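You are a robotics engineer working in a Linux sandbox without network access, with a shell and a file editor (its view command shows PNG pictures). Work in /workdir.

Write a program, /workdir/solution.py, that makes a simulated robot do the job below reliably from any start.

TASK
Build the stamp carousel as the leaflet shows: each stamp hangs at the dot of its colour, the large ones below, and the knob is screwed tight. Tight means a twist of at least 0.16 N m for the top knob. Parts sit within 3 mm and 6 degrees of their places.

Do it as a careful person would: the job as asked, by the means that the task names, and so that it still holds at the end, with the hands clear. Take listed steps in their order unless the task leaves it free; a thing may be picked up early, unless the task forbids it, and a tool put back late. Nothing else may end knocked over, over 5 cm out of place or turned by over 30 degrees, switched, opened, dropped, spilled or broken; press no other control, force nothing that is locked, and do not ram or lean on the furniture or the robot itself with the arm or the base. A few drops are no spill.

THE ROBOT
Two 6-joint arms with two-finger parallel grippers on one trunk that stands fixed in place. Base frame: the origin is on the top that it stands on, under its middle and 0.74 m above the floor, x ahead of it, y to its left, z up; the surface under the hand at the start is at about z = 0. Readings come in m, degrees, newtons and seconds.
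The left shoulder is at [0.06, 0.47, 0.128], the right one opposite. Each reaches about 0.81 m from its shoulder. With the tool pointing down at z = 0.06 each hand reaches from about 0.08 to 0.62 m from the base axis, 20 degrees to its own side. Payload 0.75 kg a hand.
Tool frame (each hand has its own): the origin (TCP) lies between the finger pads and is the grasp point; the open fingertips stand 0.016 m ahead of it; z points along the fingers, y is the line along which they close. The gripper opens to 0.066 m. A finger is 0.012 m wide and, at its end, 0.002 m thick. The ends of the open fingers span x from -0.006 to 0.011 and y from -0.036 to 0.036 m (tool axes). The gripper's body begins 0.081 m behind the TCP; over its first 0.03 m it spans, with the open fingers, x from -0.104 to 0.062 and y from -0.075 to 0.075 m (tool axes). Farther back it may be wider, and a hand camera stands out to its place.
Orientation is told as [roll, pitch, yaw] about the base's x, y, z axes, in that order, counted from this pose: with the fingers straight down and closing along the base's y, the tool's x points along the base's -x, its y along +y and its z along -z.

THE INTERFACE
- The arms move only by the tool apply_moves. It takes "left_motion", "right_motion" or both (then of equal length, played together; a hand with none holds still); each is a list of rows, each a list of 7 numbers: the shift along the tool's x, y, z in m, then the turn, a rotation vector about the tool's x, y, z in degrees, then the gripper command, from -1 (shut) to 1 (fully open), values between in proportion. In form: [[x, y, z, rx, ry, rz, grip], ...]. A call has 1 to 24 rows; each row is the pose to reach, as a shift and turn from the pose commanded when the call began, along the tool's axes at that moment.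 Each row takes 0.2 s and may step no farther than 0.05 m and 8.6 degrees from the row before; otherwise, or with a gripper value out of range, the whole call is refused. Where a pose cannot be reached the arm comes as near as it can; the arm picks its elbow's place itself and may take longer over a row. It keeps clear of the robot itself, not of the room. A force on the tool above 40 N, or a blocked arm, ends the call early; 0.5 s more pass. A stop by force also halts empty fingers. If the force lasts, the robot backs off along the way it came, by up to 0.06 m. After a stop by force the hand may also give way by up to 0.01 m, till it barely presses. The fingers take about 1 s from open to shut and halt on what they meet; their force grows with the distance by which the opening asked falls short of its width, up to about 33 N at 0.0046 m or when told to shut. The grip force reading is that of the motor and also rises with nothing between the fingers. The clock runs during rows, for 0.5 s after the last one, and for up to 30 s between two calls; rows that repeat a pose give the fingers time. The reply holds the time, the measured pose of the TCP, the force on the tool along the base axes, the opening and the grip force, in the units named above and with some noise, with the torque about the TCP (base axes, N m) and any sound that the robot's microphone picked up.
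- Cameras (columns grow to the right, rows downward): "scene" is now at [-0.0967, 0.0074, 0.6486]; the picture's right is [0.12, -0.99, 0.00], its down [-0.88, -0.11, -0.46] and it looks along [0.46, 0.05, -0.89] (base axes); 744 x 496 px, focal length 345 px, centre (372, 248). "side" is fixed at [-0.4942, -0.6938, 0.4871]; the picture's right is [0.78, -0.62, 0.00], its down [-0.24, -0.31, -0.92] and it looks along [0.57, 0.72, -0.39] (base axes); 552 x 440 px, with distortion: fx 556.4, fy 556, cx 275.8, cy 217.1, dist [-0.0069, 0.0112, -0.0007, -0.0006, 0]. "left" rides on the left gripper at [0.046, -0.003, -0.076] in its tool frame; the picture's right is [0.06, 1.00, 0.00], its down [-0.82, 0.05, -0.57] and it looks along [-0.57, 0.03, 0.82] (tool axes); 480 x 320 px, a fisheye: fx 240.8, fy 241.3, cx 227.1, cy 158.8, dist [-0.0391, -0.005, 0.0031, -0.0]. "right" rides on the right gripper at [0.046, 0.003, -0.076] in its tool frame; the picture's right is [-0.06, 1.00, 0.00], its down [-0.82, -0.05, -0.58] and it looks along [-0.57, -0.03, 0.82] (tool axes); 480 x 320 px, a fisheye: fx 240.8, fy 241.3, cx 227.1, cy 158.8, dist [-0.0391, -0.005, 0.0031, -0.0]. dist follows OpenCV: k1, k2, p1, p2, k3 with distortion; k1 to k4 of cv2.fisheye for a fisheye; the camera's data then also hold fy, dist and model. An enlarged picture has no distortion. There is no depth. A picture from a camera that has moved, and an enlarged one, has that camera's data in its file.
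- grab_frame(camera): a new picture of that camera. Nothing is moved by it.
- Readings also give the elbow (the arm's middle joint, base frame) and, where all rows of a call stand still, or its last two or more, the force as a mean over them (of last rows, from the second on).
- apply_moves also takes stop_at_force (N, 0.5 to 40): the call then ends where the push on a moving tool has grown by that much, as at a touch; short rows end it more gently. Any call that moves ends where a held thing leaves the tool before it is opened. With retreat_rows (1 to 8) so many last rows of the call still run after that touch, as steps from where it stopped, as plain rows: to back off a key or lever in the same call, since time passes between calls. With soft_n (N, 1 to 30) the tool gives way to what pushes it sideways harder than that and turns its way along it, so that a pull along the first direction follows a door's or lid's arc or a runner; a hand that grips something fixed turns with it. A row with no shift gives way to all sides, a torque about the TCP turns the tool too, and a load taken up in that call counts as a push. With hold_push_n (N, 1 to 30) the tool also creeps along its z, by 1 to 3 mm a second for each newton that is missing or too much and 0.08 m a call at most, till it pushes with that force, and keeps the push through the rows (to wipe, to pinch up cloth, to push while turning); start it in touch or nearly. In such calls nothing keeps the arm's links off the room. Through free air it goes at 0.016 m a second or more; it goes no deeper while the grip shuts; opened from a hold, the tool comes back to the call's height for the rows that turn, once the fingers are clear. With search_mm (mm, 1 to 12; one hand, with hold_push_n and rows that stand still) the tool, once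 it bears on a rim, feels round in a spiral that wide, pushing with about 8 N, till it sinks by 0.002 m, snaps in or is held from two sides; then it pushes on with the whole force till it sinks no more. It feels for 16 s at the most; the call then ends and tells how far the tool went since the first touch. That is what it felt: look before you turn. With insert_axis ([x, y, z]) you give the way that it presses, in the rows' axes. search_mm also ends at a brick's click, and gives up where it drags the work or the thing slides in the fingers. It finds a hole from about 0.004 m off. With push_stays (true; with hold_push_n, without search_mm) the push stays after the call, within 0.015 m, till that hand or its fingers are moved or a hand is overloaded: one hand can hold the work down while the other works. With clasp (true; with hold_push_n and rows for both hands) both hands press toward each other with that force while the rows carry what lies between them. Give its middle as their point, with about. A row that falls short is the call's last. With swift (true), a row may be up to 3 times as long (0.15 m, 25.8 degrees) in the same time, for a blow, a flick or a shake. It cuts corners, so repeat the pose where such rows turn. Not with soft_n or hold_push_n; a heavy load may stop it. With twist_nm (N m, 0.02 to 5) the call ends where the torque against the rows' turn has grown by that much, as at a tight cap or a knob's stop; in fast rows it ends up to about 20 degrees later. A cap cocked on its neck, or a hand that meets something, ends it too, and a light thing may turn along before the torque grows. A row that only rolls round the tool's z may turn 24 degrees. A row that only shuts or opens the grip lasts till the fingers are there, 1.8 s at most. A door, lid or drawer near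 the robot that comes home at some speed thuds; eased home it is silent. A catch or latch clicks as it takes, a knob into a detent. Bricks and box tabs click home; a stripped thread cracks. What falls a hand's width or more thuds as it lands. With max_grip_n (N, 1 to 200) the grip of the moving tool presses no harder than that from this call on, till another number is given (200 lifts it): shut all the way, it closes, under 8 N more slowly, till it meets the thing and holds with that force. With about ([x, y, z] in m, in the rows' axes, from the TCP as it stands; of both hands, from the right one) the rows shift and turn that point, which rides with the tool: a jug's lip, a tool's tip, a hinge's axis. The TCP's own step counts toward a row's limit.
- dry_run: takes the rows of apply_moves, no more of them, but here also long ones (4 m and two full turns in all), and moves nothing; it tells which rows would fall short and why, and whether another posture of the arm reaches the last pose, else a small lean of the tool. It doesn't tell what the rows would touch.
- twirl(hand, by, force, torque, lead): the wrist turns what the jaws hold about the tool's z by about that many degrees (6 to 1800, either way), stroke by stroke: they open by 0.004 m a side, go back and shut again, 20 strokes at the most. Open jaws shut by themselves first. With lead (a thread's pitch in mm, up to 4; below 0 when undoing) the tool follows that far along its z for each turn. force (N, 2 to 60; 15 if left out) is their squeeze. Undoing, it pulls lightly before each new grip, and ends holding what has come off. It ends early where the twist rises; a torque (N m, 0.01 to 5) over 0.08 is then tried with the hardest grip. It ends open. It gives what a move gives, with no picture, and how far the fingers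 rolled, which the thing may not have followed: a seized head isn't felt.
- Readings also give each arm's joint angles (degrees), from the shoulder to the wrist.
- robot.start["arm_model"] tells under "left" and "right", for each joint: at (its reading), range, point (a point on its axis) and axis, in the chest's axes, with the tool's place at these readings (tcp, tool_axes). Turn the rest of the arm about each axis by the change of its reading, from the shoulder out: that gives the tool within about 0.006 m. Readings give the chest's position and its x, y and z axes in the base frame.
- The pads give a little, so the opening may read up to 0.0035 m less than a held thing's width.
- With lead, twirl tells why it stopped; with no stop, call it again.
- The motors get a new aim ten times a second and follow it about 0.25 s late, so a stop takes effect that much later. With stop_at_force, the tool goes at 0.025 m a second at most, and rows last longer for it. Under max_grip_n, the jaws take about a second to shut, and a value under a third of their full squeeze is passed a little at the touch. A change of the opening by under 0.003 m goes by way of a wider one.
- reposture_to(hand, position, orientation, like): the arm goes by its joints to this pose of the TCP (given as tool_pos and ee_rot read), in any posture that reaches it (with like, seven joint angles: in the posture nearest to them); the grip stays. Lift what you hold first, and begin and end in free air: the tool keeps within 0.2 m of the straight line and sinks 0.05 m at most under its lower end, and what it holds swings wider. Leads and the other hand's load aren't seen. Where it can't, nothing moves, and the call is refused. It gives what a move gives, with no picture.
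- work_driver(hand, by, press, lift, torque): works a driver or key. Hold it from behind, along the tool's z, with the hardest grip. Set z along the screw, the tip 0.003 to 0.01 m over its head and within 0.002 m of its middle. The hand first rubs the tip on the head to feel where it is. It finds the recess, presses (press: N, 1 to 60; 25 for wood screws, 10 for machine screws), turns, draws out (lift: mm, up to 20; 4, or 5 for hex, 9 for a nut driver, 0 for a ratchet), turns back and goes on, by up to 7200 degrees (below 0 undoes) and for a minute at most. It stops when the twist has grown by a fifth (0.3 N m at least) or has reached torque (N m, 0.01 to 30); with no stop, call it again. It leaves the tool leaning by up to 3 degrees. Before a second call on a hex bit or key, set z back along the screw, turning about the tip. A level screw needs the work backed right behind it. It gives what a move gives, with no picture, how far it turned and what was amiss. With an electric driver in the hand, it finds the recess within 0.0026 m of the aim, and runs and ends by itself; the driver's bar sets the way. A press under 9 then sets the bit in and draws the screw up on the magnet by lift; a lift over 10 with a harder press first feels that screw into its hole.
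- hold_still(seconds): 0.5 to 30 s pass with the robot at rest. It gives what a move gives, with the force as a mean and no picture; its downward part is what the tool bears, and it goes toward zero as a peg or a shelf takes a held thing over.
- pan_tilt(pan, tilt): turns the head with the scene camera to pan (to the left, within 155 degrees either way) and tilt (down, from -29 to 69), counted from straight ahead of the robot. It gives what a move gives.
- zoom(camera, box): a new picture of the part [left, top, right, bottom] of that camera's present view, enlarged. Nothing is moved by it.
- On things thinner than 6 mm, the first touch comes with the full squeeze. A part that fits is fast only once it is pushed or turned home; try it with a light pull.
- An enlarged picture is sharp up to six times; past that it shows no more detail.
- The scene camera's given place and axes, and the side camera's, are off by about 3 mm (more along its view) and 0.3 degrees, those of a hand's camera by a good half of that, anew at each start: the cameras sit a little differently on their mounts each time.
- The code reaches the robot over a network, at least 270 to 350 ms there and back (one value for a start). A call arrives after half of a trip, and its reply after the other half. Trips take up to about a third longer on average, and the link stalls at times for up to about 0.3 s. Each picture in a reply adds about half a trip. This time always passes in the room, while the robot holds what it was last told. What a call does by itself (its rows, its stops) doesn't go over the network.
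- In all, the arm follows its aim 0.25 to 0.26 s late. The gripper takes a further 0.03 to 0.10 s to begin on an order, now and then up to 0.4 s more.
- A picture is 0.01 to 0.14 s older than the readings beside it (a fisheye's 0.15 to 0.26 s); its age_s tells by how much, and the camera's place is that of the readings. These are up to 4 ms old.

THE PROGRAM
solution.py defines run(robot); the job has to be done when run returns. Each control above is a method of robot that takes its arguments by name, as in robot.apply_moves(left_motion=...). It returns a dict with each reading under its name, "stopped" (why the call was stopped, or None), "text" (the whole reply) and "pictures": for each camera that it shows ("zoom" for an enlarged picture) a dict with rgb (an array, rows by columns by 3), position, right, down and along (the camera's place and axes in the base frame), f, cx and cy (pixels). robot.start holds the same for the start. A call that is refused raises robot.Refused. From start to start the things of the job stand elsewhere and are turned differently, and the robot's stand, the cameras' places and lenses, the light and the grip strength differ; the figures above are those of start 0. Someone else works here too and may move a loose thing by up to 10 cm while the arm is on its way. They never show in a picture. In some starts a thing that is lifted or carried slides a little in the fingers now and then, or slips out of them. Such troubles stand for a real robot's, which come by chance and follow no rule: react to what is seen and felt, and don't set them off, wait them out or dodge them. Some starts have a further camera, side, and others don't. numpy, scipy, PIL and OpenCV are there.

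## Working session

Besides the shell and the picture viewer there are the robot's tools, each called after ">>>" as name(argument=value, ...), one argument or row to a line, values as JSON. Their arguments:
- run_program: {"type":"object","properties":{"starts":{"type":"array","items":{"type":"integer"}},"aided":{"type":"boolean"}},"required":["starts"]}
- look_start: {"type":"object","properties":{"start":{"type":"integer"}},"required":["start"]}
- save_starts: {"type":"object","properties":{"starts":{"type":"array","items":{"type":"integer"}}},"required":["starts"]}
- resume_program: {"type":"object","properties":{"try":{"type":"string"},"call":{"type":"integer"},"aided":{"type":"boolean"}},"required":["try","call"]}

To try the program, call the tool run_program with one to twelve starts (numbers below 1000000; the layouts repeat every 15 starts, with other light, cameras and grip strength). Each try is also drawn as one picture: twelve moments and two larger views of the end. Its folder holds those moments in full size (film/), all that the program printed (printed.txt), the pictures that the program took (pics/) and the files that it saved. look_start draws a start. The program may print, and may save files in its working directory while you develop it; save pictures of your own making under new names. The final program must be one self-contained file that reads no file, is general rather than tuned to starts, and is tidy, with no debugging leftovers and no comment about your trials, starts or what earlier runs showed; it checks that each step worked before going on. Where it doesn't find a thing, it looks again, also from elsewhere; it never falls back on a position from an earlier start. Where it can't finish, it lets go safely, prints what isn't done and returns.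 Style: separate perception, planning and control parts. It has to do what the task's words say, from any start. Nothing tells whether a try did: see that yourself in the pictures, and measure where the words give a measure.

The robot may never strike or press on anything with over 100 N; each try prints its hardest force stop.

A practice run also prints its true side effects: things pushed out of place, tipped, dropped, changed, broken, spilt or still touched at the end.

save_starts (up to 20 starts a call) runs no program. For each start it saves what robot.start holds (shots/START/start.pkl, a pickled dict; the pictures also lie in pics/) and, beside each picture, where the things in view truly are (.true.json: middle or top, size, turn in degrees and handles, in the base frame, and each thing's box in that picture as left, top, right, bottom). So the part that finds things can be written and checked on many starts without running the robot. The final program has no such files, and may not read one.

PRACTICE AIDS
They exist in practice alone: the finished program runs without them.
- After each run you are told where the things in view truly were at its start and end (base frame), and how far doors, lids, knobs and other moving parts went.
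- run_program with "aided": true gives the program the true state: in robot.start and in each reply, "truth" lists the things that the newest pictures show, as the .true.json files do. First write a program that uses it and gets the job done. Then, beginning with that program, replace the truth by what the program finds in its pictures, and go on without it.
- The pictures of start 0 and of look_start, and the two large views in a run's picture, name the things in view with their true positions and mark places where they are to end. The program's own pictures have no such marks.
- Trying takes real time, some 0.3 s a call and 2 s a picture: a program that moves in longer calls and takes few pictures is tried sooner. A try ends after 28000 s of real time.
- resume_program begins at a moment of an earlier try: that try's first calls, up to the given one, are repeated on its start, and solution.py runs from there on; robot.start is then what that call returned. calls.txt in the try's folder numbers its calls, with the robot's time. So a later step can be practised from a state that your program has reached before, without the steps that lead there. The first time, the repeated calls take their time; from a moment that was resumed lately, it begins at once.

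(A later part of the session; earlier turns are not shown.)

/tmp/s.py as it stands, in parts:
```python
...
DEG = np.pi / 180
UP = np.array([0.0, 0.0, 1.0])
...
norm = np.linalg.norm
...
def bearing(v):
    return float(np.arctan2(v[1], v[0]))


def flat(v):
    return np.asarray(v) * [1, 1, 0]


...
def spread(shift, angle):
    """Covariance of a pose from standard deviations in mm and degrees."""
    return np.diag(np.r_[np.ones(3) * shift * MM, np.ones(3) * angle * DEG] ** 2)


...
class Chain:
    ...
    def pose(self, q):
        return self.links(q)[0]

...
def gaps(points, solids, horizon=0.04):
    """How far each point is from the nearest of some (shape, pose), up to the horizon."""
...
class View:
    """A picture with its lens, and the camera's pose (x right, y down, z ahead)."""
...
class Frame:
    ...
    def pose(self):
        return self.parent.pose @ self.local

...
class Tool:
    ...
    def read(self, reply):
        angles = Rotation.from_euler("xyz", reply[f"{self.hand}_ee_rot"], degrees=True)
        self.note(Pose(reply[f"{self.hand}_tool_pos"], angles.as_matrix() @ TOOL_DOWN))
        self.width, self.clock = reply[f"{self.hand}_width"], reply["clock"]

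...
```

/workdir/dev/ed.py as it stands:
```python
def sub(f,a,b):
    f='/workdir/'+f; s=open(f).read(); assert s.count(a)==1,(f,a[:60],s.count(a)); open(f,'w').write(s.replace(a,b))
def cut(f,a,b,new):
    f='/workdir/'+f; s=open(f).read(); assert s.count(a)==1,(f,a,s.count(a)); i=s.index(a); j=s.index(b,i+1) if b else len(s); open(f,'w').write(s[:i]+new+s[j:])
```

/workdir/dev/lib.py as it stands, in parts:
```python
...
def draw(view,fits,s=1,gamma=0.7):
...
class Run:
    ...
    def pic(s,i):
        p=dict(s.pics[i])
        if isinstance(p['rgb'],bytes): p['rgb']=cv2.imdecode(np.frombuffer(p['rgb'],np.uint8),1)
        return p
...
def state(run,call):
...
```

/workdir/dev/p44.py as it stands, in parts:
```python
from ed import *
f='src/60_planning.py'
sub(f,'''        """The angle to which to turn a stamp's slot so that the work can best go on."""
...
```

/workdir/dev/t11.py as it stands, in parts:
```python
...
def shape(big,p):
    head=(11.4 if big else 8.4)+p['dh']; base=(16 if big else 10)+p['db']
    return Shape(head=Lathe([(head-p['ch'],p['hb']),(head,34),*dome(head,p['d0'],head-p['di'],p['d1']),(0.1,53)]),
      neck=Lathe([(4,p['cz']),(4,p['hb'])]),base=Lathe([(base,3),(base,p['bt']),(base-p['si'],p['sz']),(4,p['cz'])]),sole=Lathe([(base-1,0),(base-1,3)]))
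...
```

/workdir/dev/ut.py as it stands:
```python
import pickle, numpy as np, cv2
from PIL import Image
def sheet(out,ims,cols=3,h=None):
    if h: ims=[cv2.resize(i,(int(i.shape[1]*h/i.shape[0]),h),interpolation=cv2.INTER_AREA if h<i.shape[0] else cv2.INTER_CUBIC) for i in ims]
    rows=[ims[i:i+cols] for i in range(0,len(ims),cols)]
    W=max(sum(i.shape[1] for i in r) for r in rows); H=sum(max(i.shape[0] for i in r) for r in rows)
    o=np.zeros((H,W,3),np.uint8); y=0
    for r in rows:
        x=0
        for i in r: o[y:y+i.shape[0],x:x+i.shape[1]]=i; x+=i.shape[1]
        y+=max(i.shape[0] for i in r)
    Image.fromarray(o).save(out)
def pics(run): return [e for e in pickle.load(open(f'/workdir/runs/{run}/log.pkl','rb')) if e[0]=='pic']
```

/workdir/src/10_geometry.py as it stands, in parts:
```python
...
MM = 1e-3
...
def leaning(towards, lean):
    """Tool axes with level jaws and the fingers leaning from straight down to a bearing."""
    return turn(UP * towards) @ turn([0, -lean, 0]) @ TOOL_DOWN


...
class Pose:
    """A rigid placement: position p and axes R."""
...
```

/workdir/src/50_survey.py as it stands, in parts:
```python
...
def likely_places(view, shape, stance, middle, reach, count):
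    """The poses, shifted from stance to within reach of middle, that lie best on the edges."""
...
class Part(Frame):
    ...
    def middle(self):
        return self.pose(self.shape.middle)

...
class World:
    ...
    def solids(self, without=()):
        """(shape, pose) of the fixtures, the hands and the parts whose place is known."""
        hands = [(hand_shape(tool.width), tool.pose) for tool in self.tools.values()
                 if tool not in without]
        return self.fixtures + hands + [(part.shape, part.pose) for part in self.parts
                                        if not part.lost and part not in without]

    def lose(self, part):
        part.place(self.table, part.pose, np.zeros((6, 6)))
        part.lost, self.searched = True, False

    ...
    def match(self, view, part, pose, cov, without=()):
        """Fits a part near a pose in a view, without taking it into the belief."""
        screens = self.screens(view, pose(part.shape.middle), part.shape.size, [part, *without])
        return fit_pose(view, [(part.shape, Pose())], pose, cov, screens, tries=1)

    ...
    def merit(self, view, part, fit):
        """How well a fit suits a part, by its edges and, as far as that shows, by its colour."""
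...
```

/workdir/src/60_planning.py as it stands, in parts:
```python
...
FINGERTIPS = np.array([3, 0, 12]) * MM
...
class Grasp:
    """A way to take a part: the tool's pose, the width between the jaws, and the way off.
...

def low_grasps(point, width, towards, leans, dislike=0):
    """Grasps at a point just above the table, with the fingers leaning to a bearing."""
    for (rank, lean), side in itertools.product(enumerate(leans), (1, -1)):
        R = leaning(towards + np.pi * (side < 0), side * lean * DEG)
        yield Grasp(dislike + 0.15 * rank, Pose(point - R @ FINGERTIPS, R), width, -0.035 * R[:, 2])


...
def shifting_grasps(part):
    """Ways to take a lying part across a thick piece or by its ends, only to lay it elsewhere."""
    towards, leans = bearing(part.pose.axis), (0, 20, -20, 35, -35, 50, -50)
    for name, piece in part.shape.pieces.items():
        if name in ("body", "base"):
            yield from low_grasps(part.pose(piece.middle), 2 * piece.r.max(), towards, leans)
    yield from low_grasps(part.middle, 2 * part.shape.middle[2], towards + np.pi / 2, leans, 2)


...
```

```bash
cd /workdir && cat src/75_handling.py src/90_job.py
```

```text
# =============================================================================
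# Control: finding, taking and putting down parts
# =============================================================================

FIRM_GRIP = 25
LIGHT_GRIP = 6
BLOCKED = 5 * MM


class Handler:
    """Finds, takes and puts down parts with both arms."""

    def __init__(self, robot):
        self.robot, self.world = robot, World(robot)
        self.arms = {hand: Arm(robot, self.world, hand) for hand in self.world.tools}
        self.spots = []
        self.stamp_arm = None

    def nearest_arm(self, point):
        return min(self.arms.values(), key=lambda arm: norm(point - arm.chain.shoulder))

    def park(self, but=None):
        """Takes hands out of each other's way and out of the head's view of the parts."""
        for arm in self.arms.values():
            towards = -np.sign(arm.chain.shoulder[1]) * 25 * DEG
            goal = Pose(flat(arm.chain.shoulder) + 0.25 * heading(towards) + UP * 0.18,
                        leaning(towards, 0))
            if arm.load and not arm.on_rim:
                goal = carrying(arm.load.local, Pose(flat(goal.p) + UP * 0.1), towards)
            if arm is not but and norm(goal.p - arm.pose.p) > 0.02:
                arm.travel(goal, margin=0.025)
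                arm.resync()

    # -- looking

    def survey(self):
        """Finds the parts with the head, and lets each hand find its own true place from them."""
        world = self.world
        self.robot.pan_tilt(pan=0, tilt=68)
        for _ in range(2):
            if world.leaflet.lost:
                world.find_leaflet(world.overhead.view())
            world.search_table(undisturbed=True)
            if world.leaflet.lost or world.missing:
                self.park()
        self.find(world.foot)
        for arm in self.arms.values():
            self.orient(arm)
        self.note_places()

    def orient(self, arm):
        world = self.world
        world.sight_fingers(arm.hand)
        parts = [part for part in world.kit if part.loose and part.bearer
                 and self.nearest_arm(part.pose.p) is arm] or [world.foot]
        towards = bearing(np.mean([part.pose.p for part in parts], axis=0) - arm.chain.shoulder)
        self.park(but=arm)
        for height in (0.135, 0.18):
            arm.travel(Pose(flat(arm.chain.shoulder) + 0.235 * heading(towards) + UP * height,
                            leaning(towards, -8 * DEG)), margin=0.035)
            arm.resync()
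            if world.sight(arm.camera.view(), *parts, least=0.45):
                return
        raise Setback(f"the {arm.hand} hand does not see the parts")

    def note_places(self):
        """Notes the pegs, and the level spots that parts leave free for putting others down."""
        world = self.world
        world.fixtures += [(PEG, part.pose) for part in (world.short_sleeve, world.long_sleeve,
                                                         *world.wheels) if part.loose]
        homes = [stamp.pose.p for wheel in world.wheels for stamp in wheel.stamps if stamp.loose]
        if not homes:
            raise Setback("no stamp shows")
        self.spots = [(0, home) for home in homes]
        self.spots += [(5, flat(world.foot.pose.p) + 0.095 * heading(k)) for k in (-0.4, 0, 0.4)]
        if world.large_wheel.loose:
            self.spots += [(3, world.large_wheel.pose(0.045 * heading(k))) for k in range(6)]
        self.stamp_arm = self.nearest_arm(np.mean(homes, axis=0))

    def take_stock(self, parts):
        """Counts those parts as lost that are no longer at their places."""
        if self.world.unseen(parts):
            self.park()
            for part in self.world.unseen(parts):
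                self.world.lose(part)

    def find(self, *wanted):
        """Looks for missing parts with the head; if no wanted one shows, with the hands too."""
        world = self.world
        if all(part.lost for part in wanted) or (world.missing and not world.searched):
            self.park()
            world.search()
        places = [flat(part.pose.p) for part in (wanted[0], world.foot)]
        for place, arm in itertools.product(places, self.arms.values()):
            for pose in lookouts(world, arm.hand, place):
                if not all(part.lost for part in wanted):
                    return
                self.spot_from(arm, pose, place)
        if all(part.lost for part in wanted):
            raise Setback(f"the {wanted[0].name} is nowhere to be seen")

    def spot_from(self, arm, pose, place):
        if not arm.load:
            self.park(but=arm)
            arm.travel(pose, margin=0.025)
            self.world.spot(arm.camera.view(), self.world.missing, place + UP * BOARD_TOP / 2, 0.12)

    def look_closer(self, part):
        """Looks at a toppled part from the side, for the height and the way that it lies."""
        arm = self.nearest_arm(part.middle)
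        if part.kind.reversible and part.pose.axis @ (part.middle - arm.chain.shoulder) < 0:
            part.turn_over()
        self.park(but=arm)
        for pose in lookouts(self.world, arm.hand, part.middle):
            arm.travel(pose, margin=0.02)
            if self.world.sight(arm.camera.view(part.skin, 0.02), part, slack=part.sway(3, 4)):
                return

    def check_load(self, arm, view):
        """Looks how the held part sits in the fingers."""
        part = arm.load
        part.loosen(part.sway(0.3, 0.5))
        if not any(self.world.sight(view, part, slack=part.sway(*slack), least=0.5)
                   for slack in ((3, 6), (5, 15))):
            raise Setback(f"the {part.name} does not show in the fingers")

    # -- taking and putting down

    def fetch(self, part, goal, arms):
        """Gets a part into one of some arms, held so that it can be stood at a point; that arm.

        A part that lies awkwardly, or beyond these arms, is first put down on a free spot.
        """
        world, kind = self.world, part.kind
        for _ in range(6):
            if part.held:
                arm = self.arms[part.parent.hand]
                if arm in arms and arm.holds_well():
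                    return arm
                self.set_down(arm)
            self.find(part)
            if part.fitted:
                raise Setback(f"the {part.name} has dropped into its place")
            if not part.standing:
                self.look_closer(part)
            direct = (part.standing or kind.reversible) and plan_grasp(
                world, [arm.hand for arm in arms], part, kind.leans, [(0, goal)])
            plan = (direct
                    or plan_grasp(world, self.arms, part, (*kind.leans, 25, 45, -25), self.spots)
                    or plan_grasp(world, self.arms, part))
            if not plan:
                world.lose(part)
                break
            arm = self.arms[plan[0]]
            self.take(arm, part, plan[1])
            if not direct:
                self.set_down(arm)
            elif kind.reversible or isinstance(part, Wheel):
                return arm
            else:
                self.check_load(arm, arm.camera.view(part.skin, 0.015))
        raise Setback(f"there is no way to take the {part.name}")

    def aim(self, arm, part, hold, way_off):
        """Lines the poised hand up with a part by looks from close by; the corrected grasp pose."""
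        slack = (spread([4, 4, 2], 3) if isinstance(part, Wheel) else
                 spread([4, 4, 0.1], [0.1, 0.1, 0 if part.standing else 3]))
        for _ in range(3):
            if not self.world.sight(arm.camera.view(part.skin, 0.012), part, slack=slack):
                self.world.lose(part)
                raise Setback(f"the {part.name} is not where it was")
            pose = part.pose @ hold.inv()
            aside = norm(np.cross(pose.p - arm.pose.p, unit(way_off)))
            if aside > 3 * MM:
                arm.glide(pose + way_off)
            if aside < 6 * MM:
                break
        return pose

    def take(self, arm, part, grasp, lift=0.022):
        """Takes a part with a grasp, and lifts it."""
        self.park(but=arm)
        arm.open_for(grasp.width)
        arm.travel(grasp.poised)
        hold = grasp.pose.inv() @ part.pose
        pose = self.aim(arm, part, hold, grasp.way_off)
        with arm.leaving_by(lambda: [arm.pose + grasp.way_off]):
            arm.glide(pose + UP * 0.5 * MM)
            if arm.settle(pose, part.kind.pad, 1.3, 1.3) > BLOCKED:
                self.world.lose(part)
                raise Setback(f"the fingers do not get round the {part.name}")
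            if arm.on_rim:
                arm.glide(pose @ grasp.pose.inv() @ grasp.swung, pace=0.005)
            arm.grip(0, FIRM_GRIP)
            if not arm.feels_part():
                arm.grip(opening_for(max(grasp.width, arm.tool.width - 7 * MM)))
                self.world.lose(part)
                raise Setback(f"the fingers missed the {part.name}")
            part.attach(arm.tool)
            if arm.on_rim:
                part.local = hanging_by_rim(part.plate, hold)
            else:
                part.local = part.local + [0, -arm.pose.inv()(part.middle)[1], 0]
            part.loosen(part.sway(0.7, 1))
            arm.glide(arm.pose + unit(grasp.way_off) * lift, pace=0.006)

    def lay_down(self, arm):
        """Lowers a wheel that is held by its rim on to a free spot, hub up."""
        wheel = arm.load
        grasp = plan_laying(self.world, wheel, self.spots)
        arm.travel(grasp.swung + HOVER)
        arm.glide(grasp.swung + UP * 5 * MM)
        self.world.lose(wheel)
        arm.release()
        arm.glide(grasp.pose, grasp.poised, pace=0.005)

    def set_down(self, arm):
        """Puts the held part down on the best free spot."""
        part = arm.load
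        self.park(but=arm)
        if arm.on_rim:
            return self.lay_down(arm)
        place = resting_place(self.world, part, opening_for(arm.girth), self.spots)
        arm.travel(place @ part.local.inv() + HOVER)
        with suppress(Setback):
            self.check_load(arm, arm.camera.view(part.skin, 0.015))
        pose = place @ part.local.inv()
        arm.glide(pose + UP * 5.5 * MM)
        if arm.pose.p[2] - pose.p[2] > 5.5 * MM + 2 * BLOCKED:
            arm.glide(pose + HOVER)
            self.spots = [(dislike + UNFIT * (norm(flat(spot - part.middle)) < 0.02), spot)
                          for dislike, spot in self.spots]
            raise Setback(f"something is in the way under the {part.name}")
        arm.glide(pose + UP * -0.5 * MM, pace=0.003)
        part.attach(self.world.table)
        part.local = place + flat(part.pose.p - place.p)
        part.loosen(spread([1.5, 1.5, 0.5], [0, 0, 2] if part.standing else 2))
        arm.release()
        arm.glide(arm.pose + UP * 0.02 + arm.pose.axis * -0.02)


class Job:
    """Works through the leaflet, and picks up the work again after a setback."""

    MOST_IDLE_STEPS = 12
    MOST_IDLE_SECONDS = 1500

    def __init__(self, robot):
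        self.handler = Handler(robot)
        self.world = self.handler.world
        self.troubles = (Setback, robot.Refused, ValueError)
        self.measured, self.inspected = [], []
        self.tight = False

    def steps_left(self):
        """(what, how) for each step that is not done, in the leaflet's order."""
        handler, world = self.handler, self.world
        if not handler.stamp_arm:
            yield "finding the parts", handler.survey
        for sleeve, wheel in zip((world.short_sleeve, world.long_sleeve), world.wheels):
            for part in (sleeve, wheel):
                if not part.fitted:
                    yield f"putting on the {part.name}", partial(self.thread, part)
            if wheel not in self.inspected:
                if names := [stamp.name for stamp in wheel.due]:
                    yield f"hanging the {', '.join(names)}", partial(self.hang_next, wheel)
                yield f"checking the {wheel.name}", partial(self.inspect, wheel)
        if not world.knob.fitted:
            yield "putting on the knob", self.start_knob
        if not self.tight:
            yield "tightening the knob", self.tighten

    def progress(self):
        """A count that grows as the job gets on."""
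        return len(self.inspected) + sum(
            part.bearer.holds(part) if isinstance(part.bearer, Wheel) else part.fitted
            for part in self.world.kit)

    def review(self):
        """Steps back and looks at how things now stand."""
        self.handler.park()
        if not self.world.foot.lost:
            self.world.review_carousel()
        self.handler.take_stock([part for part in self.world.kit if part.loose and part.bearer])

    def thread(self, part):
        self.review()
        Threader(self.handler).thread(part)

    def hang_next(self, wheel):
        Hanger(self.handler, wheel).hang_next()

    def inspect(self, wheel):
        self.review()
        self.handler.take_stock(wheel.stamps)
        if wheel not in self.measured:
            self.world.measure_creep(wheel)
            self.measured.append(wheel)
        if not wheel.due:
            self.inspected.append(wheel)

    def start_knob(self):
        Threader(self.handler).stand_knob()

    def tighten(self):
        Tightener(self.handler).tighten()
        self.tight = True

    def recover(self):
        self.review()
        if not self.world.searched:
            self.world.search()

    def finish(self):
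        """Puts down whatever is held and takes the hands clear."""
        for _ in range(3):
            with suppress(*self.troubles):
                for arm in self.handler.arms.values():
                    if arm.load:
                        self.handler.set_down(arm)
                return self.review()

    def report(self):
        """Takes a last look at the carousel and tells how the job stands."""
        fitted = [part for part in self.world.kit if part.fitted]
        left = [what for what, _ in self.steps_left()]
        left += [f"the {part.name} does not show in its place"
                 for part in self.world.unseen(fitted)]
        print(f"Not done: {'; '.join(left)}." if left else "The carousel is built, its knob tight.")

    def attempt(self, after_setback):
        """Tries the next step; whether it went well."""
        try:
            if after_setback:
                self.recover()
            _, step = next(self.steps_left())
            step()
        except self.troubles as trouble:
            print(f"Setback: {trouble}")
            return False
        return True

    def run(self):
        """Takes steps till the job is done or has not got on for long."""
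        best, since, idle_steps, went_well = 0, self.world.clock, 0, True
        while (any(self.steps_left()) and idle_steps < self.MOST_IDLE_STEPS
               and self.world.clock - since < self.MOST_IDLE_SECONDS):
            went_well = self.attempt(after_setback=not went_well)
            idle_steps += 1
            if self.progress() > best:
                best, since, idle_steps = self.progress(), self.world.clock, 0
        self.finish()
        self.report()


def run(robot):
    Job(robot).run()
```

```bash
cd /workdir/dev && sed -n 1,168p ../src/35_parts.py; cat lib.py; cat show.py; cat t34.py
```

```text
def dome(radius, z, flat_radius, top):
    return [(flat_radius + (radius - flat_radius) * np.cos(a), z + (top - z) * np.sin(a))
            for a in np.linspace(0, np.pi / 2, 5)]


def stamp_shape(head, base):
    return Shape(body=Lathe([(head - 0.7, 33), (head, 34), *dome(head, 47.6, head - 4.2, 52.1),
                             (0.1, 53)]),
                 neck=Lathe([(4, 13.8), (4, 33)]),
                 base=Lathe([(base, 3), (base, 10.8), (base - 1.4, 11.9), (4, 13.8)]),
                 sole=Lathe([(base - 1, 0), (base - 1, 3)]))


def sleeve_shape(length):
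    return Shape(body=Lathe([(9.4, 0), (9.9, 0.5), (9.9, length - 0.5), (9.4, length)]),
                 bore=ring(5.15, length))


def wheel_shape(radius, slots, seat, dot_circle, dot):
    dots = {f"dot{k}": ring(dot, 4, dot_circle * heading(2 * np.pi * k / slots), 1.6)
            for k in range(slots)}
    return Shape(plate=Plate(radius, slots, seat, 4, 4.55, 5.3, 6.75),
                 hub=Lathe([(9.75, 4), (9.75, 20)]), bore=ring(5.15, 20), **dots)


def leaflet_shape():
    """The sheet, known by its lower edge, its plan view and its drawings of the foot."""
    angles = np.linspace(0, 2 * np.pi, 25)
    drawn = (49.5, -100.5, 34, 34), (204, 152, 13.5, 21), (204, 50.5, 13.5, 21)
    ovals = [np.c_[x + a * np.cos(angles), y + b * np.sin(angles), 0 * angles]
             for x, y, a, b in drawn]
    points, ways = zip(polyline([(4, -210, 0), (4, 210, 0)], 9), *(polyline(o, 4) for o in ovals))
    return Shape(sheet=Box((0, -212, -40), (305, 212, -1)),
                 drawing=Curve(np.vstack(points), np.vstack(ways)))


def hand_shape(width):
    """The gripper at an opening, in the tool's frame."""
    pieces = dict(rail=Box((-30, -75, -115), (30, 75, -72)),
                  wrist=Box((-35, -35, -200), (35, 35, -115)),
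                  camera=Box((30, -22, -120), (62, 22, -70)),
                  bracket=Box((-75, -23, -140), (-30, 23, -112)),
                  bracket_end=Box((-104, -23, -135), (-75, 23, -96)))
    for side, (tip, root) in itertools.product((1, -1), itertools.pairwise(range(0, 90, 11))):
        pieces[f"finger {side} {tip}"] = Box(
            (-0.36 * root, side * (width / 2 / MM + 0.1 * tip), 16 - root),
            (7.5 + 0.2 * root, side * (width / 2 / MM + 0.44 * root), 16 - tip))
    return Shape(**pieces)


def upright(*yaws):
    return [Pose(R=turn(UP * yaw * DEG)) for yaw in yaws or (0,)]


def upside_down(height):
    return Pose(UP * height, turn([np.pi, 0, 0]))


def lying(height, dip, span=360):
    """Stances of a round part on its side: its origin at height mm, its top dip degrees down."""
    return [yaw @ Pose(UP * height * MM, turn([0, (90 + dip) * DEG, 0]))
            for yaw in upright(*range(0, span, 12))]


def propped(radius):
    """Stances of a disc that lies on top of something, or leans on it with its rim down."""
    return [Pose(UP * 14 * MM)] + [
        yaw @ Pose(UP * (radius * np.sin(lean * DEG) + 2 * MM), turn([0, lean * DEG, 0]))
        for lean, pitch in ((0, 360), (8, 90), (17, 36), (25, 20), (32, 20))
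        for yaw in upright(*range(0, 360, pitch))]


PAINTS = {"red": (0.82, 0.22, 0.2), "orange": (1.0, 0.55, 0.2), "yellow": (1.0, 0.86, 0.24),
          "green": (0.27, 0.6, 0.25), "teal": (0.25, 0.78, 0.76), "blue": (0.22, 0.38, 0.8),
          "purple": (0.52, 0.31, 0.71), "pink": (0.98, 0.6, 0.74), "white": (1.0, 1.0, 1.0),
          "brass": (0.66, 0.47, 0.19), "silver": (0.67, 0.59, 0.47)}
METALS = ("brass", "silver")


@dataclass(eq=False)
class Kind:
    """A sort of part. Lengths in mm, leans of the fingers in degrees."""

    name: str
    shape: Shape
    stances: list
    toppled: list = ()
    colours: tuple = (None,)
    seat: float = 0
    grip_height: float = 0
    grip_width: float = 0
    leans: tuple = ()
    pinch: tuple = (2.4, 0, 10.5)
    reversible: bool = False
    least_shown: float = 0.35

    @property
    def pad(self):
        """The point of the tool at which the part's handle is held."""
        return np.array(self.pinch) * MM


LARGE_STAMP = Kind("large stamp", stamp_shape(11.55, 16), upright(), lying(17.3, 7.1),
                   ("red", "orange", "yellow", "green", "teal", "blue", "purple", "pink"),
                   seat=40.5, grip_height=43.5, grip_width=22.8, leans=(10, 0, -12))
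SMALL_STAMP = Kind("small stamp", stamp_shape(8.55, 10), upright(), lying(10.5, 2.5),
                   ("white", "red", "yellow", "green", "blue"),
                   seat=118.5, grip_height=43.5, grip_width=16.8, leans=(10, 0, -12))
SHORT_SLEEVE = Kind("short sleeve", sleeve_shape(48), upright(), lying(9.9, 0, 180), ("brass",),
                    seat=22, grip_height=38, grip_width=19.8, leans=(32,),
                    reversible=True, least_shown=0.6)
LONG_SLEEVE = Kind("long sleeve", sleeve_shape(58), upright(), lying(9.9, 0, 180), ("silver",),
                   seat=90, grip_height=44, grip_width=19.8, leans=(28,),
                   reversible=True, least_shown=0.6)
LARGE_WHEEL = Kind("large wheel", wheel_shape(82, 8, 66.75, 46.2, 7.55), upright(*range(0, 45, 3)),
                   seat=70, grip_height=14, grip_width=19.5, leans=(25, 20))
SMALL_WHEEL = Kind("small wheel", wheel_shape(50, 5, 37.75, 23.2, 5.55), upright(*range(0, 72, 6)),
                   seat=148, grip_height=14, grip_width=19.5, leans=(20,))
KNOB = Kind("knob",
            Shape(stem=Lathe([(8.4, 0), (8.9, 0.5), (8.9, 13.4)]),
                  body=Lathe([(9.4, 13.4), (13.8, 17.5), *dome(13.8, 26.1, 10.6, 30.4),
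                              (0.1, 31)])),
            upright(), lying(13.8, 0) + lying(8.6, -15.6), ("brass",),
            seat=174, grip_height=23, grip_width=27.6, leans=(0, 12, -10, 20),
            pinch=(0, 0, 3))
FOOT = Kind("foot",
            Shape(disc=Lathe([(62, 0), (62, 7.6), (60.5, 9.1), (40, 14), (16, 18)], 3),
                  collar=Lathe([(16, 18), (14, 22)], 2),
                  post=Lathe([(5, 22), (5, 168), (4, 169)], 2),
                  thread=Lathe([(4, 169), (4, 180), (3, 181)], 0.6),
                  tip=ring(3, 181, pitch=0.6)),
            upright())
LEAFLET = Kind("leaflet", leaflet_shape(),
               [yaw @ Pose(R=turn([0, -59.5 * DEG, 0])) for yaw in upright(*range(-14, 15, 2))])
POST_TOP = 181 * MM
BOARD_TOP = 8 * MM
HEAD_BOTTOM = 33 * MM
PEG = Shape(peg=Lathe([(4.5, 0), (4.5, 10)]))
MAST = [(Shape(base=Lathe([(53, 0), (53, 50)]), joint=Lathe([(48, 50), (48, 108)])), Pose()),
        (Shape(pole=Lathe([(22, 0), (22, 400)])), Pose([0, 0, 0.1], turn([0, -16 * DEG, 0])))]


class Fingers:
    """Both fingers at an opening, in the tool's frame, as their hand's camera sees them."""

    CORNERS = np.array([(-22.3, 5.79, -42), (-1.42, -0.05, 15.67), (6.07, 0, 15.71),
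                        (8.36, 1.45, 16), (16, 18.26, -22)])
    middle, size = np.zeros(3), 0.2

    def __init__(self, width):
        self.sides = [(self.CORNERS + [0, width / 2 / MM, 0]) * [1, side, 1] for side in (1, -1)]

    def edges(self, eye):
        lines = [polyline(part, 1.5) for c in self.sides for part in (c[:3], c[3:])]
        points = np.vstack([line[0] for line in lines])
        return points, np.vstack([line[1] for line in lines]), np.full(len(points), "finger")

    def hides(self, points, eye):
        hidden = np.zeros(len(points), bool)
        for corners in self.sides:
            c = corners * MM - eye
            walls = unit(np.cross(c[[0, 1, 3]], c[[1, 2, 4]]))
            walls *= np.sign(walls @ (c[0] + c[4]))[:, None]
            hidden |= (unit(points - eye) @ walls.T > -0.012).all(1)
        return hidden & ((np.abs(points[:, 1]) > self.sides[0][2, 1] * MM - 2 * MM)
                         | (points[:, 2] > 0.01) | (points[:, 0] < 0))


import sys,glob,pickle
sys.path.insert(0,'/workdir/dev')
for _f in sorted(glob.glob('/workdir/src/*.py')): exec(compile(open(_f).read(),_f,'exec'))
from ut import *
np.set_printoptions(suppress=True,linewidth=200,precision=2)
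def draw(view,fits,s=1,gamma=0.7):
    im=(255*(view.rgb/255.)**gamma).astype(np.uint8)
    im=cv2.resize(im,None,fx=s,fy=s,interpolation=cv2.INTER_CUBIC)
    for f in fits if isinstance(fits,list) else [fits]:
        o=f.outline if isinstance(f,Fit) else f
        if o is None: continue
        off,sure=o.offsets(view,2) if len(o) else (np.zeros(0),)*2; h=(abs(off)<1.3)*np.minimum(1,2*sure)
        for (u,v),k in zip((o.pixels+.5)*s-.5,h):
            cv2.circle(im,(int(round(u*16)),int(round(v*16))),10,(0,255,0) if k>.5 else (255,0,0),-1,cv2.LINE_AA,4)
    return im
def _un(x):
    if isinstance(x,dict):
        k=x.get('_')
        if k=='Pose': return Pose(x['p'],x['R'])
        if k=='Shape': return hand_shape(x['w']) if 'w' in x else PEG if x['n']=='PEG' else MAST[int(x['n'][4:])][0] if x['n'].startswith('MAST') else globals().get(x['n']).shape
        if k=='Fingers': return Fingers(x['w'])
        if k=='obj':
            o=object.__new__(globals()[x['c']]); o.__dict__.update(_un(x['d'])); return o
        return {a:_un(b) for a,b in x.items()}
    if isinstance(x,(list,tuple)): return type(x)(_un(y) for y in x)
    return x
class Run:
    def __init__(s,name):
        s.dir=sorted(glob.glob(f'/workdir/runs/*{name}'))[-1]; s.pics={}; s.fits={}; s.calls={}; s.moves=[]; s.other=[]; s.kw={}
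        with open(s.dir+'/rec.pkl','rb') as f:
            while True:
                try: e=pickle.load(f)
                except Exception: break
                if e[0]=='start': s.start=e[1]; s.pics.update({'s'+k:p for k,p in e[1].get('pictures',{}).items()})
                elif e[0]=='pic': s.pics[e[1]]=e[3]; s.kw[e[1]]=e[2]
                elif e[0]=='fit': s.fits[e[1]]=e[2:]
                elif e[0]=='call': s.calls[e[1]]=e[2:]
                elif e[0]=='move': s.moves.append(_un(e[1:]))
                else: s.other.append(_un(e))
    def pic(s,i):
        p=dict(s.pics[i])
        if isinstance(p['rgb'],bytes): p['rgb']=cv2.imdecode(np.frombuffer(p['rgb'],np.uint8),1)
        return p
    def fit(s,n):
        i,vp,things,guess,cov,screens,pose,share,a,k=_un(s.fits[n])
        v=View(s.pic(i)); v.pose=vp
        return v,things,guess,cov,screens,pose
    def overlay(s,n,scale=1,refit=False):
        v,things,guess,cov,screens,pose=s.fit(n)
        if refit: pose=fit_pose(v,things,guess,cov,screens).pose
        o=Outline(v,[(a,pose@b,*c) for a,b,*c in things],screens)
        if len(o):
            off,sure=o.offsets(v,2); f=Fit(pose,cov,o,np.zeros(6),None,(abs(off)<1.3)*np.minimum(1,2*sure))
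        else: f=Fit(pose,cov,o)
        im=draw(v,f,scale)
        if v.size[0]==480: im=im[::-1,::-1].copy()
        cv2.putText(im,'%d @%s %.2f'%(n,s.fits[n][0],f.share),(3,16),0,.55,(0,255,255),2); return im
def state(run,call):
    import io,zlib
    class U(pickle.Unpickler):
        def persistent_load(s,x): return None if 'robot' in x else eval(x)
    r=run if isinstance(run,Run) else Run(run)
    e=[e for e in r.other if e[0]=='state' and e[1]==call][0]
    j=U(io.BytesIO(zlib.decompress(e[2]))).load()
    for t in j.world.tools.values(): t.__dict__.setdefault('barred',[])
    for w in j.world.wheels:
        w.__dict__.setdefault('crept',set())
    return j
from lib import *
r=Run(sys.argv[1]); h=int(sys.argv[2]); cols=int(sys.argv[3]); I=[]
for a in sys.argv[4:]:
    if a[0]=='p':
        im=r.pic(int(a[1:]))['rgb']; im=(255*(im/255.)**.8).astype(np.uint8); im=im[::-1,::-1].copy() if im.shape[1]==480 else im; cv2.putText(im,a,(3,16),0,.55,(0,255,255),2); I.append(im)
    else: I.append(r.overlay(int(a.lstrip('r')),2 if h>520 else 1,a[0]=='r'))
sheet('/workdir/pics/a.png',I,cols,h)
from lib import *
import time
from multiprocessing import Pool
def plan(j,part):
    w=j.world; h=j.handler
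    p=plan_grasp(w,h.arms,part,(*part.kind.leans,25,45,-25),h.spots)
    if p: return 'R'
    return 's' if plan_grasp(w,h.arms,part) else '-'
def one(a):
    run,call,wh,col,seed=a; R=Run(run); j=state(R,call); w=j.world; part=[s for s in w.wheels[wh].stamps if s.colour==col][0]
    rng=np.random.default_rng(seed); out=[]
    while len(out)<40:
        p=w.foot.pose.p+rng.uniform(.06,.14)*heading(rng.uniform(-200,20)*DEG); p[2]=0
        pose=part.kind.toppled[rng.integers(30)]; pose=pose+(p-flat(pose(part.shape.middle)))
        w.lose(part)
        if gaps(pose(part.shape.skin),w.solids()).min()<0: continue
        part.place(w.table,pose,np.zeros((6,6))); part.lost=False
        out.append((norm(flat(part.middle-w.foot.pose.p)),'s' if plan_grasp(w,j.handler.arms,part) else plan(j,part)))
    return run,''.join(x for _,x in sorted(out)),[int(r*1e3) for r,x in sorted(out) if x=='-']
t=time.time()
with Pool(2) as P:
    for x in P.imap(one,[('044_start5',627,1,'red',1),('044_start9',251,0,'purple',2)]): print(*x)
print(time.time()-t)
```

```bash
cd /workdir/dev && bash br 044_start9 170 215 | cut -c1-200 | head -70
```

```text
[231 552s]     glide miss [ 0.3  0.4 -1.9] F [0.3, 0.4, -4.9] w 37.6
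[232 552s]     seen large wheel right [161.2 -45.1  70.2] tilt 0.6 yaw -34.9 err [ 1.2 -0.2  0.2] true tilt 1
[232 552s]     hung yellow large stamp right rad/tan/z [-0.6  0.1 -0. ] tilt 0.4 err [ 1.5 -0.4 -0.9] true tilt 1
[233 552s]   -- take right green large stamp 
[235 559s]     travel right [ 208. -172.   92.] miss [-0.3  0.8  1.1] q [ 64.  -5. 123.   0.  52.   4.] F [2.5, 6.4, -1.5] w 37.6
[236 559s]     seen green large stamp right [ 208.1 -172.6    7.7] tilt 0.0 yaw -0.0 err [ 0.1 -0.6 -0.8] true tilt 0
[237 561s]     glide miss [0.3 1.3 0.4] F [-0.3, 1.4, 3.3] w 37.6
[238 562s]     grip (0, 25) 19.7 F [0.8, 1.5, 2.5] w 21.7
[239 564s]     glide miss [ 0.6  0.2 -0.7] F [0.8, 0.8, -6.4] w 21.7 load [ 209.2 -172.8   28.9] tilt 0.3 yaw -0.1 err [ 0.2  0.3 -0.6] true tilt 1
[240 564s]     held green large stamp right [0.4 0.2 0.1] [-9.6 -1.2] err [ 0.3  0.  -0.6] true tilt 1
[242 569s]     travel right [ 179. -149.  105.] miss [1.  0.2 0.3] q [ 69.  -4. 120.   1.  54.  -9.] F [-2.0, -5.8, -1.0] w 21.7 load [ 180.8 -149.4   50.4] tilt 0.5 yaw 
[243 569s]     held green large stamp right [0.3 0.1 0.1] [-9.6 -1.2] err [ 0.7 -0.4 -0.6] true tilt 0
[243 569s]     seen large wheel right [161.1 -45.2  70.3] tilt 0.9 yaw -34.9 err [ 1.  -0.3  0.3] true tilt 1
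[244 571s]     glide miss [-0.   1.5  0.3] F [-0.9, -6.1, -0.7] w 21.7 load [ 176.8 -131.3   50.4] tilt 0.6 yaw 17.7 err [ 0.5  0.6 -1.1] true tilt 0
[245 576s]     glide miss [1.1 0.6 1.9] F [-1.6, -3.2, 1.4] w 21.7 load [119.4 -96.1  48.3] tilt 1.2 yaw 17.5 err [ 0.9  0.7 -0.2] true tilt 1
[246 576s]     held green large stamp right [ 0.4  0.  -0. ] [-9.3 -1.2] err [ 1.5 -0.1 -0.8] true tilt 1
[246 576s]     seen large wheel right [161.  -45.4  70.3] tilt 1.0 yaw -83.4 err [ 0.9 -0.3  0.3] true tilt 1
[247 578s]     settle 1 [-0.8 -0.2  0.8] trim [ 0.    0.03  0.03 -0.04 -0.03  0.03]
[248 579s]     glide miss [-0.1 -0.3 -0.5] F [0.3, -1.1, 3.7] w 21.7 load [120.8 -97.3  40.7] tilt 1.2 yaw 17.4 err [ 0.5  1.1 -0.8] true tilt 2
[249 581s]     grip (0.0378,) 0.1 F [-0.7, 2.1, 3.5] w 37.6
[250 582s]     glide miss [ 1.1  1.  -0.6] F [1.6, 0.4, -3.9] w 37.6
[251 582s]     seen large wheel right [161.1 -45.4  70.4] tilt 1.1 yaw -82.4 err [ 0.9 -0.4  0.3] true tilt 2
[251 582s]     hung green large stamp right rad/tan/z [-0.9  0.2 -0.3] tilt 0.6 err [ 1.3  0.3 -0.1] true tilt 2
[252 582s]   -- take right teal large stamp 
[254 588s]     travel right [  78. -171.   92.] miss [0.6 0.8 1.4] q [ 87. -11. 129.   0.  51.   3.] F [0.9, 6.7, -1.0] w 37.6
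[255 588s]     seen teal large stamp right [  77.7 -171.4    7.9] tilt 0.0 yaw -0.0 err [ 0.7  0.5 -0.6] true tilt 0
[256 590s]     glide miss [-0.1  1.1  0.3] F [1.0, 0.4, 3.2] w 37.6
[257 592s]     grip (0, 25) 20.3 F [-0.2, 1.2, 3.0] w 21.7
[258 593s]     glide miss [-0.   0.4 -0.9] F [-0.1, 0.4, -5.3] w 21.7 load [  76.  -171.2   29. ] tilt 0.2 yaw -0.0 err [-1.   0.9 -0.5] true tilt 1
[259 593s]     held teal large stamp right [ 0.2 -0.1 -0. ] [-9.6  0.6] err [ 0.4  0.4 -0.6] true tilt 1
[261 598s]     travel right [ 175. -150.  105.] miss [0.8 1.1 1. ] q [ 69.  -5. 120.   2.  55.  -9.] F [-0.6, -6.1, -1.4] w 21.7 load [ 176.3 -149.4   51.8] tilt 1.1 yaw 
[262 598s]     held teal large stamp right [ 0.2 -0.1 -0.1] [-9.6  0.7] err [ 0.8 -0.5 -1.3] true tilt 1
[262 598s]     seen large wheel right [161.1 -45.3  70.4] tilt 1.2 yaw -82.2 err [ 0.9 -0.5  0.4] true tilt 2
[263 600s]     glide miss [1.2 1.3 0.1] F [-1.8, -6.7, -1.0] w 21.7 load [ 174.7 -132.1   50.5] tilt 1.2 yaw -6.2 err [ 0.2 -0.2 -1. ] true tilt 1
[265 602s]     settle 2 [ 0.2  1.  -0.4] trim [-0.   -0.09  0.14 -0.02 -0.06  0.02]
[266 607s]     glide miss [ 0.8 -0.1 -0.1] F [-1.9, -6.4, -0.4] w 21.7 load [ 123.7 -100.9   46.3] tilt 1.2 yaw -6.3 err [ 0.2  0.1 -0.2] true tilt 1
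[267 607s]     held teal large stamp right [ 0.2 -0.  -0.2] [-9.3  0.7] err [ 1.1 -0.7 -0.3] true tilt 1
[267 607s]     seen large wheel right [161.1 -45.5  70.4] tilt 1.2 yaw -122.8 err [ 0.9 -0.4  0.4] true tilt 2
[268 609s]     glide miss [-0.3 -0.3 -0.2] F [-1.3, 0.2, 3.5] w 21.7 load [ 125.8 -100.8   41.1] tilt 1.0 yaw -6.3 err [ 0.5  0.5 -0.4] true tilt 1
[269 610s]     grip (0.0378,) 0.1 F [-0.6, -0.5, 2.3] w 37.6
[270 612s]     glide miss [ 0.8  0.8 -0.7] F [0.6, 1.3, -4.4] w 37.6
[271 612s]     seen large wheel right [161.2 -45.4  70.4] tilt 1.2 yaw -121.8 err [ 0.9 -0.4  0.4] true tilt 2
[271 612s]     hung teal large stamp right rad/tan/z [-0.8 -0.1 -0.1] tilt 0.7 err [ 1.4 -0.4 -0.5] true tilt 2
[272 612s]   -- take right blue large stamp 
[274 618s]     travel right [ 207. -288.   92.] miss [ 1.5 -0.9  0.6] q [ 50. -24. 141.   1.  53.   2.] F [3.1, 4.8, 0.7] w 37.6
[275 618s]     seen blue large stamp right [ 207.2 -289.     7.6] tilt 0.0 yaw 0.0 err [ 0.2 -0.  -0.9] true tilt 0
```

```bash
cd /workdir/dev && cat > t38.py <<'E'
from lib import *
R=Run('044_start9'); j=state(R,177); w=j.world; part=[s for s in w.large_wheel.stamps if s.colour=='purple'][0]
print([(k,R.calls[k][0]) for k in range(176,190) if k in R.calls])
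last=max(k for k in R.calls if k<184 and R.calls[k][0]=='apply_moves')
for t in w.tools.values(): t.read(R.calls[last][2])
print([t.pose.p for t in w.tools.values()])
I=[]
for k in (184,186):
    v=View(R.pic(k),w.overhead); v.pose=w.overhead.pose
    w.lose(part)
    places=[p for s in part.kind.toppled for p in likely_places(v,part.shape,s+UP*.004,np.array([.095,-.086,0]),.04,4)]
    places=sorted(places,key=lambda p:-p[0])
    near=[p for p in places if norm(flat(p[1](part.shape.middle))-[.095,-.086,0])<.012]
    for s,p in near[:4]:
        f=w.match(v,part,p,spread([1.5,1.5,2],3.5))
        print(k,round(float(s),2),p(part.shape.middle)*1e3,bearing(p.axis)/DEG,-gaps(p(part.shape.skin),w.solids()).min()*1e3,f.share,f.support,w.merit(v,part,f))
    I.append(draw(v,w.match(v,part,near[0][1],spread([1.5,1.5,2],3.5))) if near else v.rgb)
sheet('/workdir/pics/a.png',I,2,600)
E
python3 t38.py
```

```text
[(176, 'apply_moves'), (177, 'apply_moves'), (178, 'dry_run'), (179, 'apply_moves'), (180, 'zoom'), (181, 'zoom'), (182, 'zoom'), (183, 'zoom'), (184, 'zoom'), (185, 'zoom'), (186, 'zoom'), (187, 'zoom'), (188, 'zoom'), (189, 'zoom')]
[array([0.28, 0.37, 0.18]), array([ 0.29, -0.36,  0.18])]
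184 0.24 [ 92.28 -86.47  18.02] -168.0 8.258748256579318 0.2796610169491525 33.0 0
184 0.24 [ 89.7  -83.    18.02] 180.0 8.256576492581383 0.5021579197474888 70.30210876464844 0
184 0.22 [ 92.3  -83.    18.02] 0.0 8.868272540327373 0.49029126213592233 101.0 0
184 0.22 [ 91.72 -88.47  18.02] -12.00000000000003 4.472277390265324 0.3527062124313285 77.24266052246094 0
186 0.26 [ 89.7  -83.    18.02] 180.0 8.256576492581383 0.5480664212938765 77.82543182373047 0
186 0.25 [ 92.28 -86.47  18.02] -168.0 8.258748256579318 0.371900826446281 45.0 0
186 0.24 [ 92.3  -83.    18.02] 0.0 8.868272540327373 0.4679691351733161 96.40164184570312 0
186 0.23 [ 91.72 -90.47  18.02] -12.00000000000003 3.413023903884484 0.39451613184493806 85.61000061035156 0
```

View /workdir/pics/a.png

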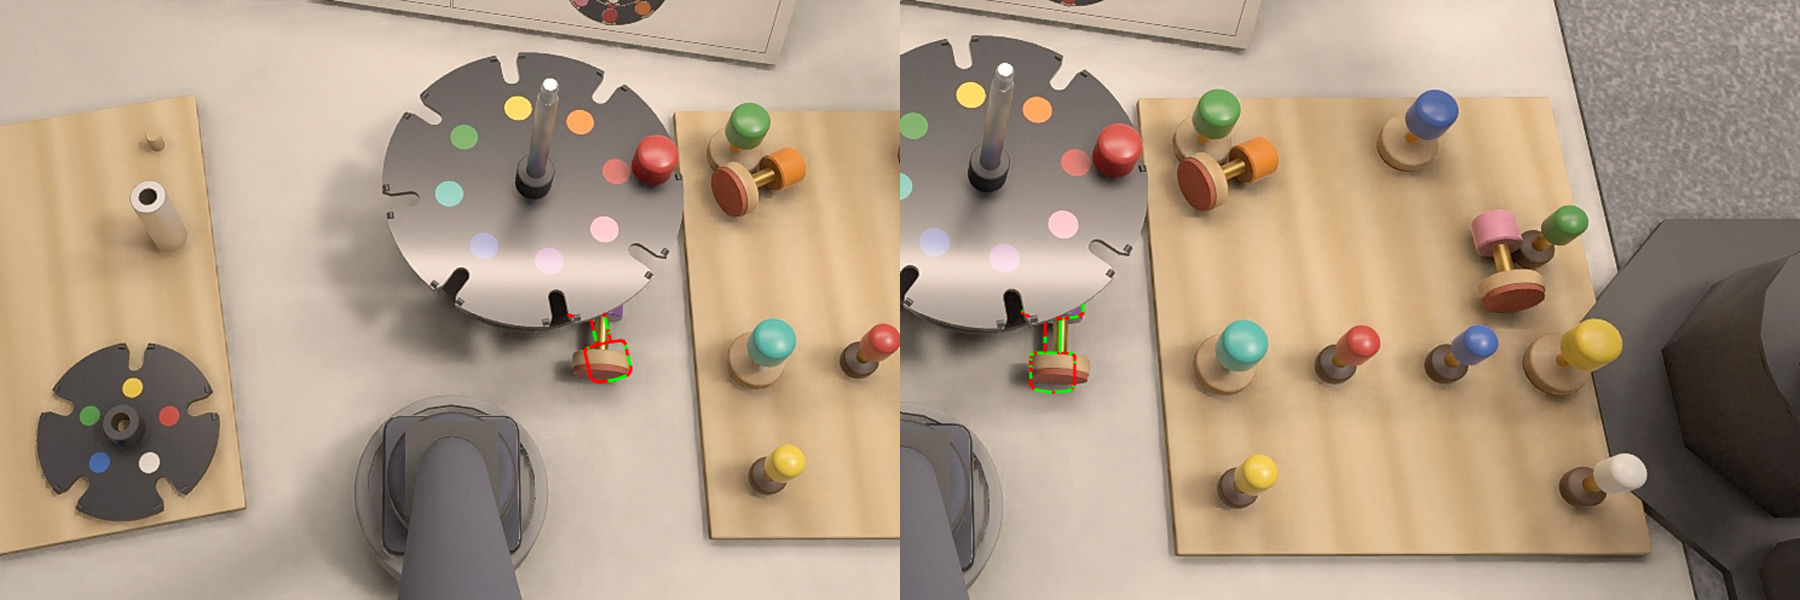

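```bash
cd /workdir && cp old/src9/50_survey.py src/ && sed -n 1,30p src/10_geometry.py && sed -n 1,12p src/60_planning.py && cd dev && cat > p46.py <<'E'
from ed import *
sub('src/60_planning.py','''def low_grasps(point, width, towards, leans, dislike=0):
    """Grasps at a point just above the table, with the fingers leaning to a bearing."""
    for (rank, lean), side in itertools.product(enumerate(leans), (1, -1)):
        R = leaning(towards + np.pi * (side < 0), side * lean * DEG)
        yield Grasp(dislike + 0.15 * rank, Pose(point - R @ FINGERTIPS, R), width, -0.035 * R[:, 2])
''','''def low_grasps(point, width, towards, leans, dislike=0, short=0):
    """Grasps at or short of a point just above the table, with the fingers leaning to a bearing."""
    for (rank, lean), side in itertools.product(enumerate(leans), (1, -1)):
        R = leaning(towards + np.pi * (side < 0), side * lean * DEG)
        yield Grasp(dislike + 0.15 * rank, Pose(point - R @ (FINGERTIPS + UP * short), R), width,
                    -0.035 * R[:, 2])
''')
sub('src/60_planning.py','''    """Ways to take a lying part across a thick piece or by its ends, only to lay it elsewhere."""
    towards, leans = bearing(part.pose.axis), (0, 20, -20, 35, -35, 50, -50)
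    for name, piece in part.shape.pieces.items():
        if name in ("body", "base"):
            yield from low_grasps(part.pose(piece.middle), 2 * piece.r.max(), towards, leans)
    yield from low_grasps(part.middle, 2 * part.shape.middle[2], towards + np.pi / 2, leans, 2)
''','''    """Ways to take a lying part across a thick piece or lengthwise, only to lay it elsewhere."""
    along, leans = bearing(part.pose.axis), (0, 20, -20, 35, -35, 50, -50)
    across = along + np.pi / 2
    yield from low_grasps(part.middle, 2 * part.shape.middle[2], across, leans, 2)
    for name, piece in part.shape.pieces.items():
        if name in ("body", "base"):
            yield from low_grasps(part.pose(piece.middle), 2 * piece.r.max(), along, leans)
        if name == "base":
            yield from low_grasps(part.pose(UP * BASE_TOP / 2), BASE_TOP, across, leans, 2, 9 * MM)
''')
sub('src/35_parts.py','HEAD_BOTTOM = 33 * MM\n','BASE_TOP = 13 * MM\nHEAD_BOTTOM = 33 * MM\n')
E
python3 p46.py; cd ..; ./mk; cd dev; grep -n "== step" ../runs/044_start5/log.txt | tail -20; cat resume.py
```

```text
import itertools
import re
from contextlib import contextmanager, suppress
from dataclasses import dataclass
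from functools import cache, partial

import cv2
import numpy as np
from scipy.linalg import block_diag
from scipy.optimize import linear_sum_assignment
from scipy.spatial.transform import Rotation

# =============================================================================
# Geometry
# =============================================================================

MM = 1e-3
DEG = np.pi / 180
UP = np.array([0.0, 0.0, 1.0])
TOOL_DOWN = np.diag([-1.0, 1.0, -1.0])
norm = np.linalg.norm


def unit(v):
    v = np.asarray(v, float)
    return v / np.maximum(norm(v, axis=-1, keepdims=True), 1e-12)


def skew(v):
    return np.array([[0, -v[2], v[1]], [v[2], 0, -v[0]], [-v[1], v[0], 0]])
# =============================================================================
# Planning: grasps, routes and the order of the stamps
# =============================================================================

HOVER = UP * 0.03
UNFIT = 10.0
OPEN_WIDTH = 0.066
FINGERTIPS = np.array([3, 0, 12]) * MM
RIM_WIDTH = 6 * MM
RIM_HEIGHT = 20 * MM


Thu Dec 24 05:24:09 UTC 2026
from lib import *
import base64
A=sys.argv[1:]; S=[]
for n,c in zip(A[::2],map(int,A[1::2])):
    r=Run(n); s=[e for e in r.other if e[0]=='state' and e[1]==c][0]
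    last=r.calls[max(k for k in r.calls if k<=c and 'left_tool_pos' in r.calls[k][2])][2]
    S.append((list(last['left_tool_pos'])+list(last['right_tool_pos'])+[last['clock']/1000],c,base64.b64encode(s[2])))
open('/workdir/solution.py','a').write('\n_STATES=%r\n'%S)
```

```bash
cd /workdir && ls runs/044_start5 && grep -n "==\|Setback" runs/044_start5/log.txt | tail -30 | cut -c1-160
```

```text
calls.txt
film
film.png
log.txt
pics
printed.txt
rec.pkl
solution.py
874:[540 918s] == recover
886:[546 923s] == hang_next small wheel
922:[567 968s] == hang_next small wheel
956:[586 1000s] == hang_next small wheel
990:[605 1033s] == hang_next small wheel
1025:[627 1067s] == hang_next small wheel
1035:[631 1073s] == recover
1047:[636 1079s] == hang_next small wheel
1057:[640 1096s] == recover
1068:[645 1102s] == hang_next small wheel
1078:[649 1119s] == recover
1089:[654 1124s] == hang_next small wheel
1099:[658 1142s] == recover
1110:[663 1147s] == hang_next small wheel
1120:[667 1164s] == recover
1131:[672 1170s] == hang_next small wheel
1141:[676 1187s] == recover
1152:[681 1192s] == hang_next small wheel
1162:[685 1210s] == recover
1173:[690 1215s] == hang_next small wheel
1183:[694 1232s] == recover
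1194:[699 1237s] == hang_next small wheel
1204:[703 1254s] == recover
1215:[708 1260s] == hang_next small wheel
1225:[712 1276s] == recover
1236:[717 1282s] == hang_next small wheel
1246:[721 1299s] == recover
1257:[726 1305s] == hang_next small wheel
1267:[730 1322s] == finish
1278:[735 1327s] == end
```

```bash
cd /workdir && ./mk && cd dev && python3 resume.py 044_start5 627
```

```text
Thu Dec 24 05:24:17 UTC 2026
```

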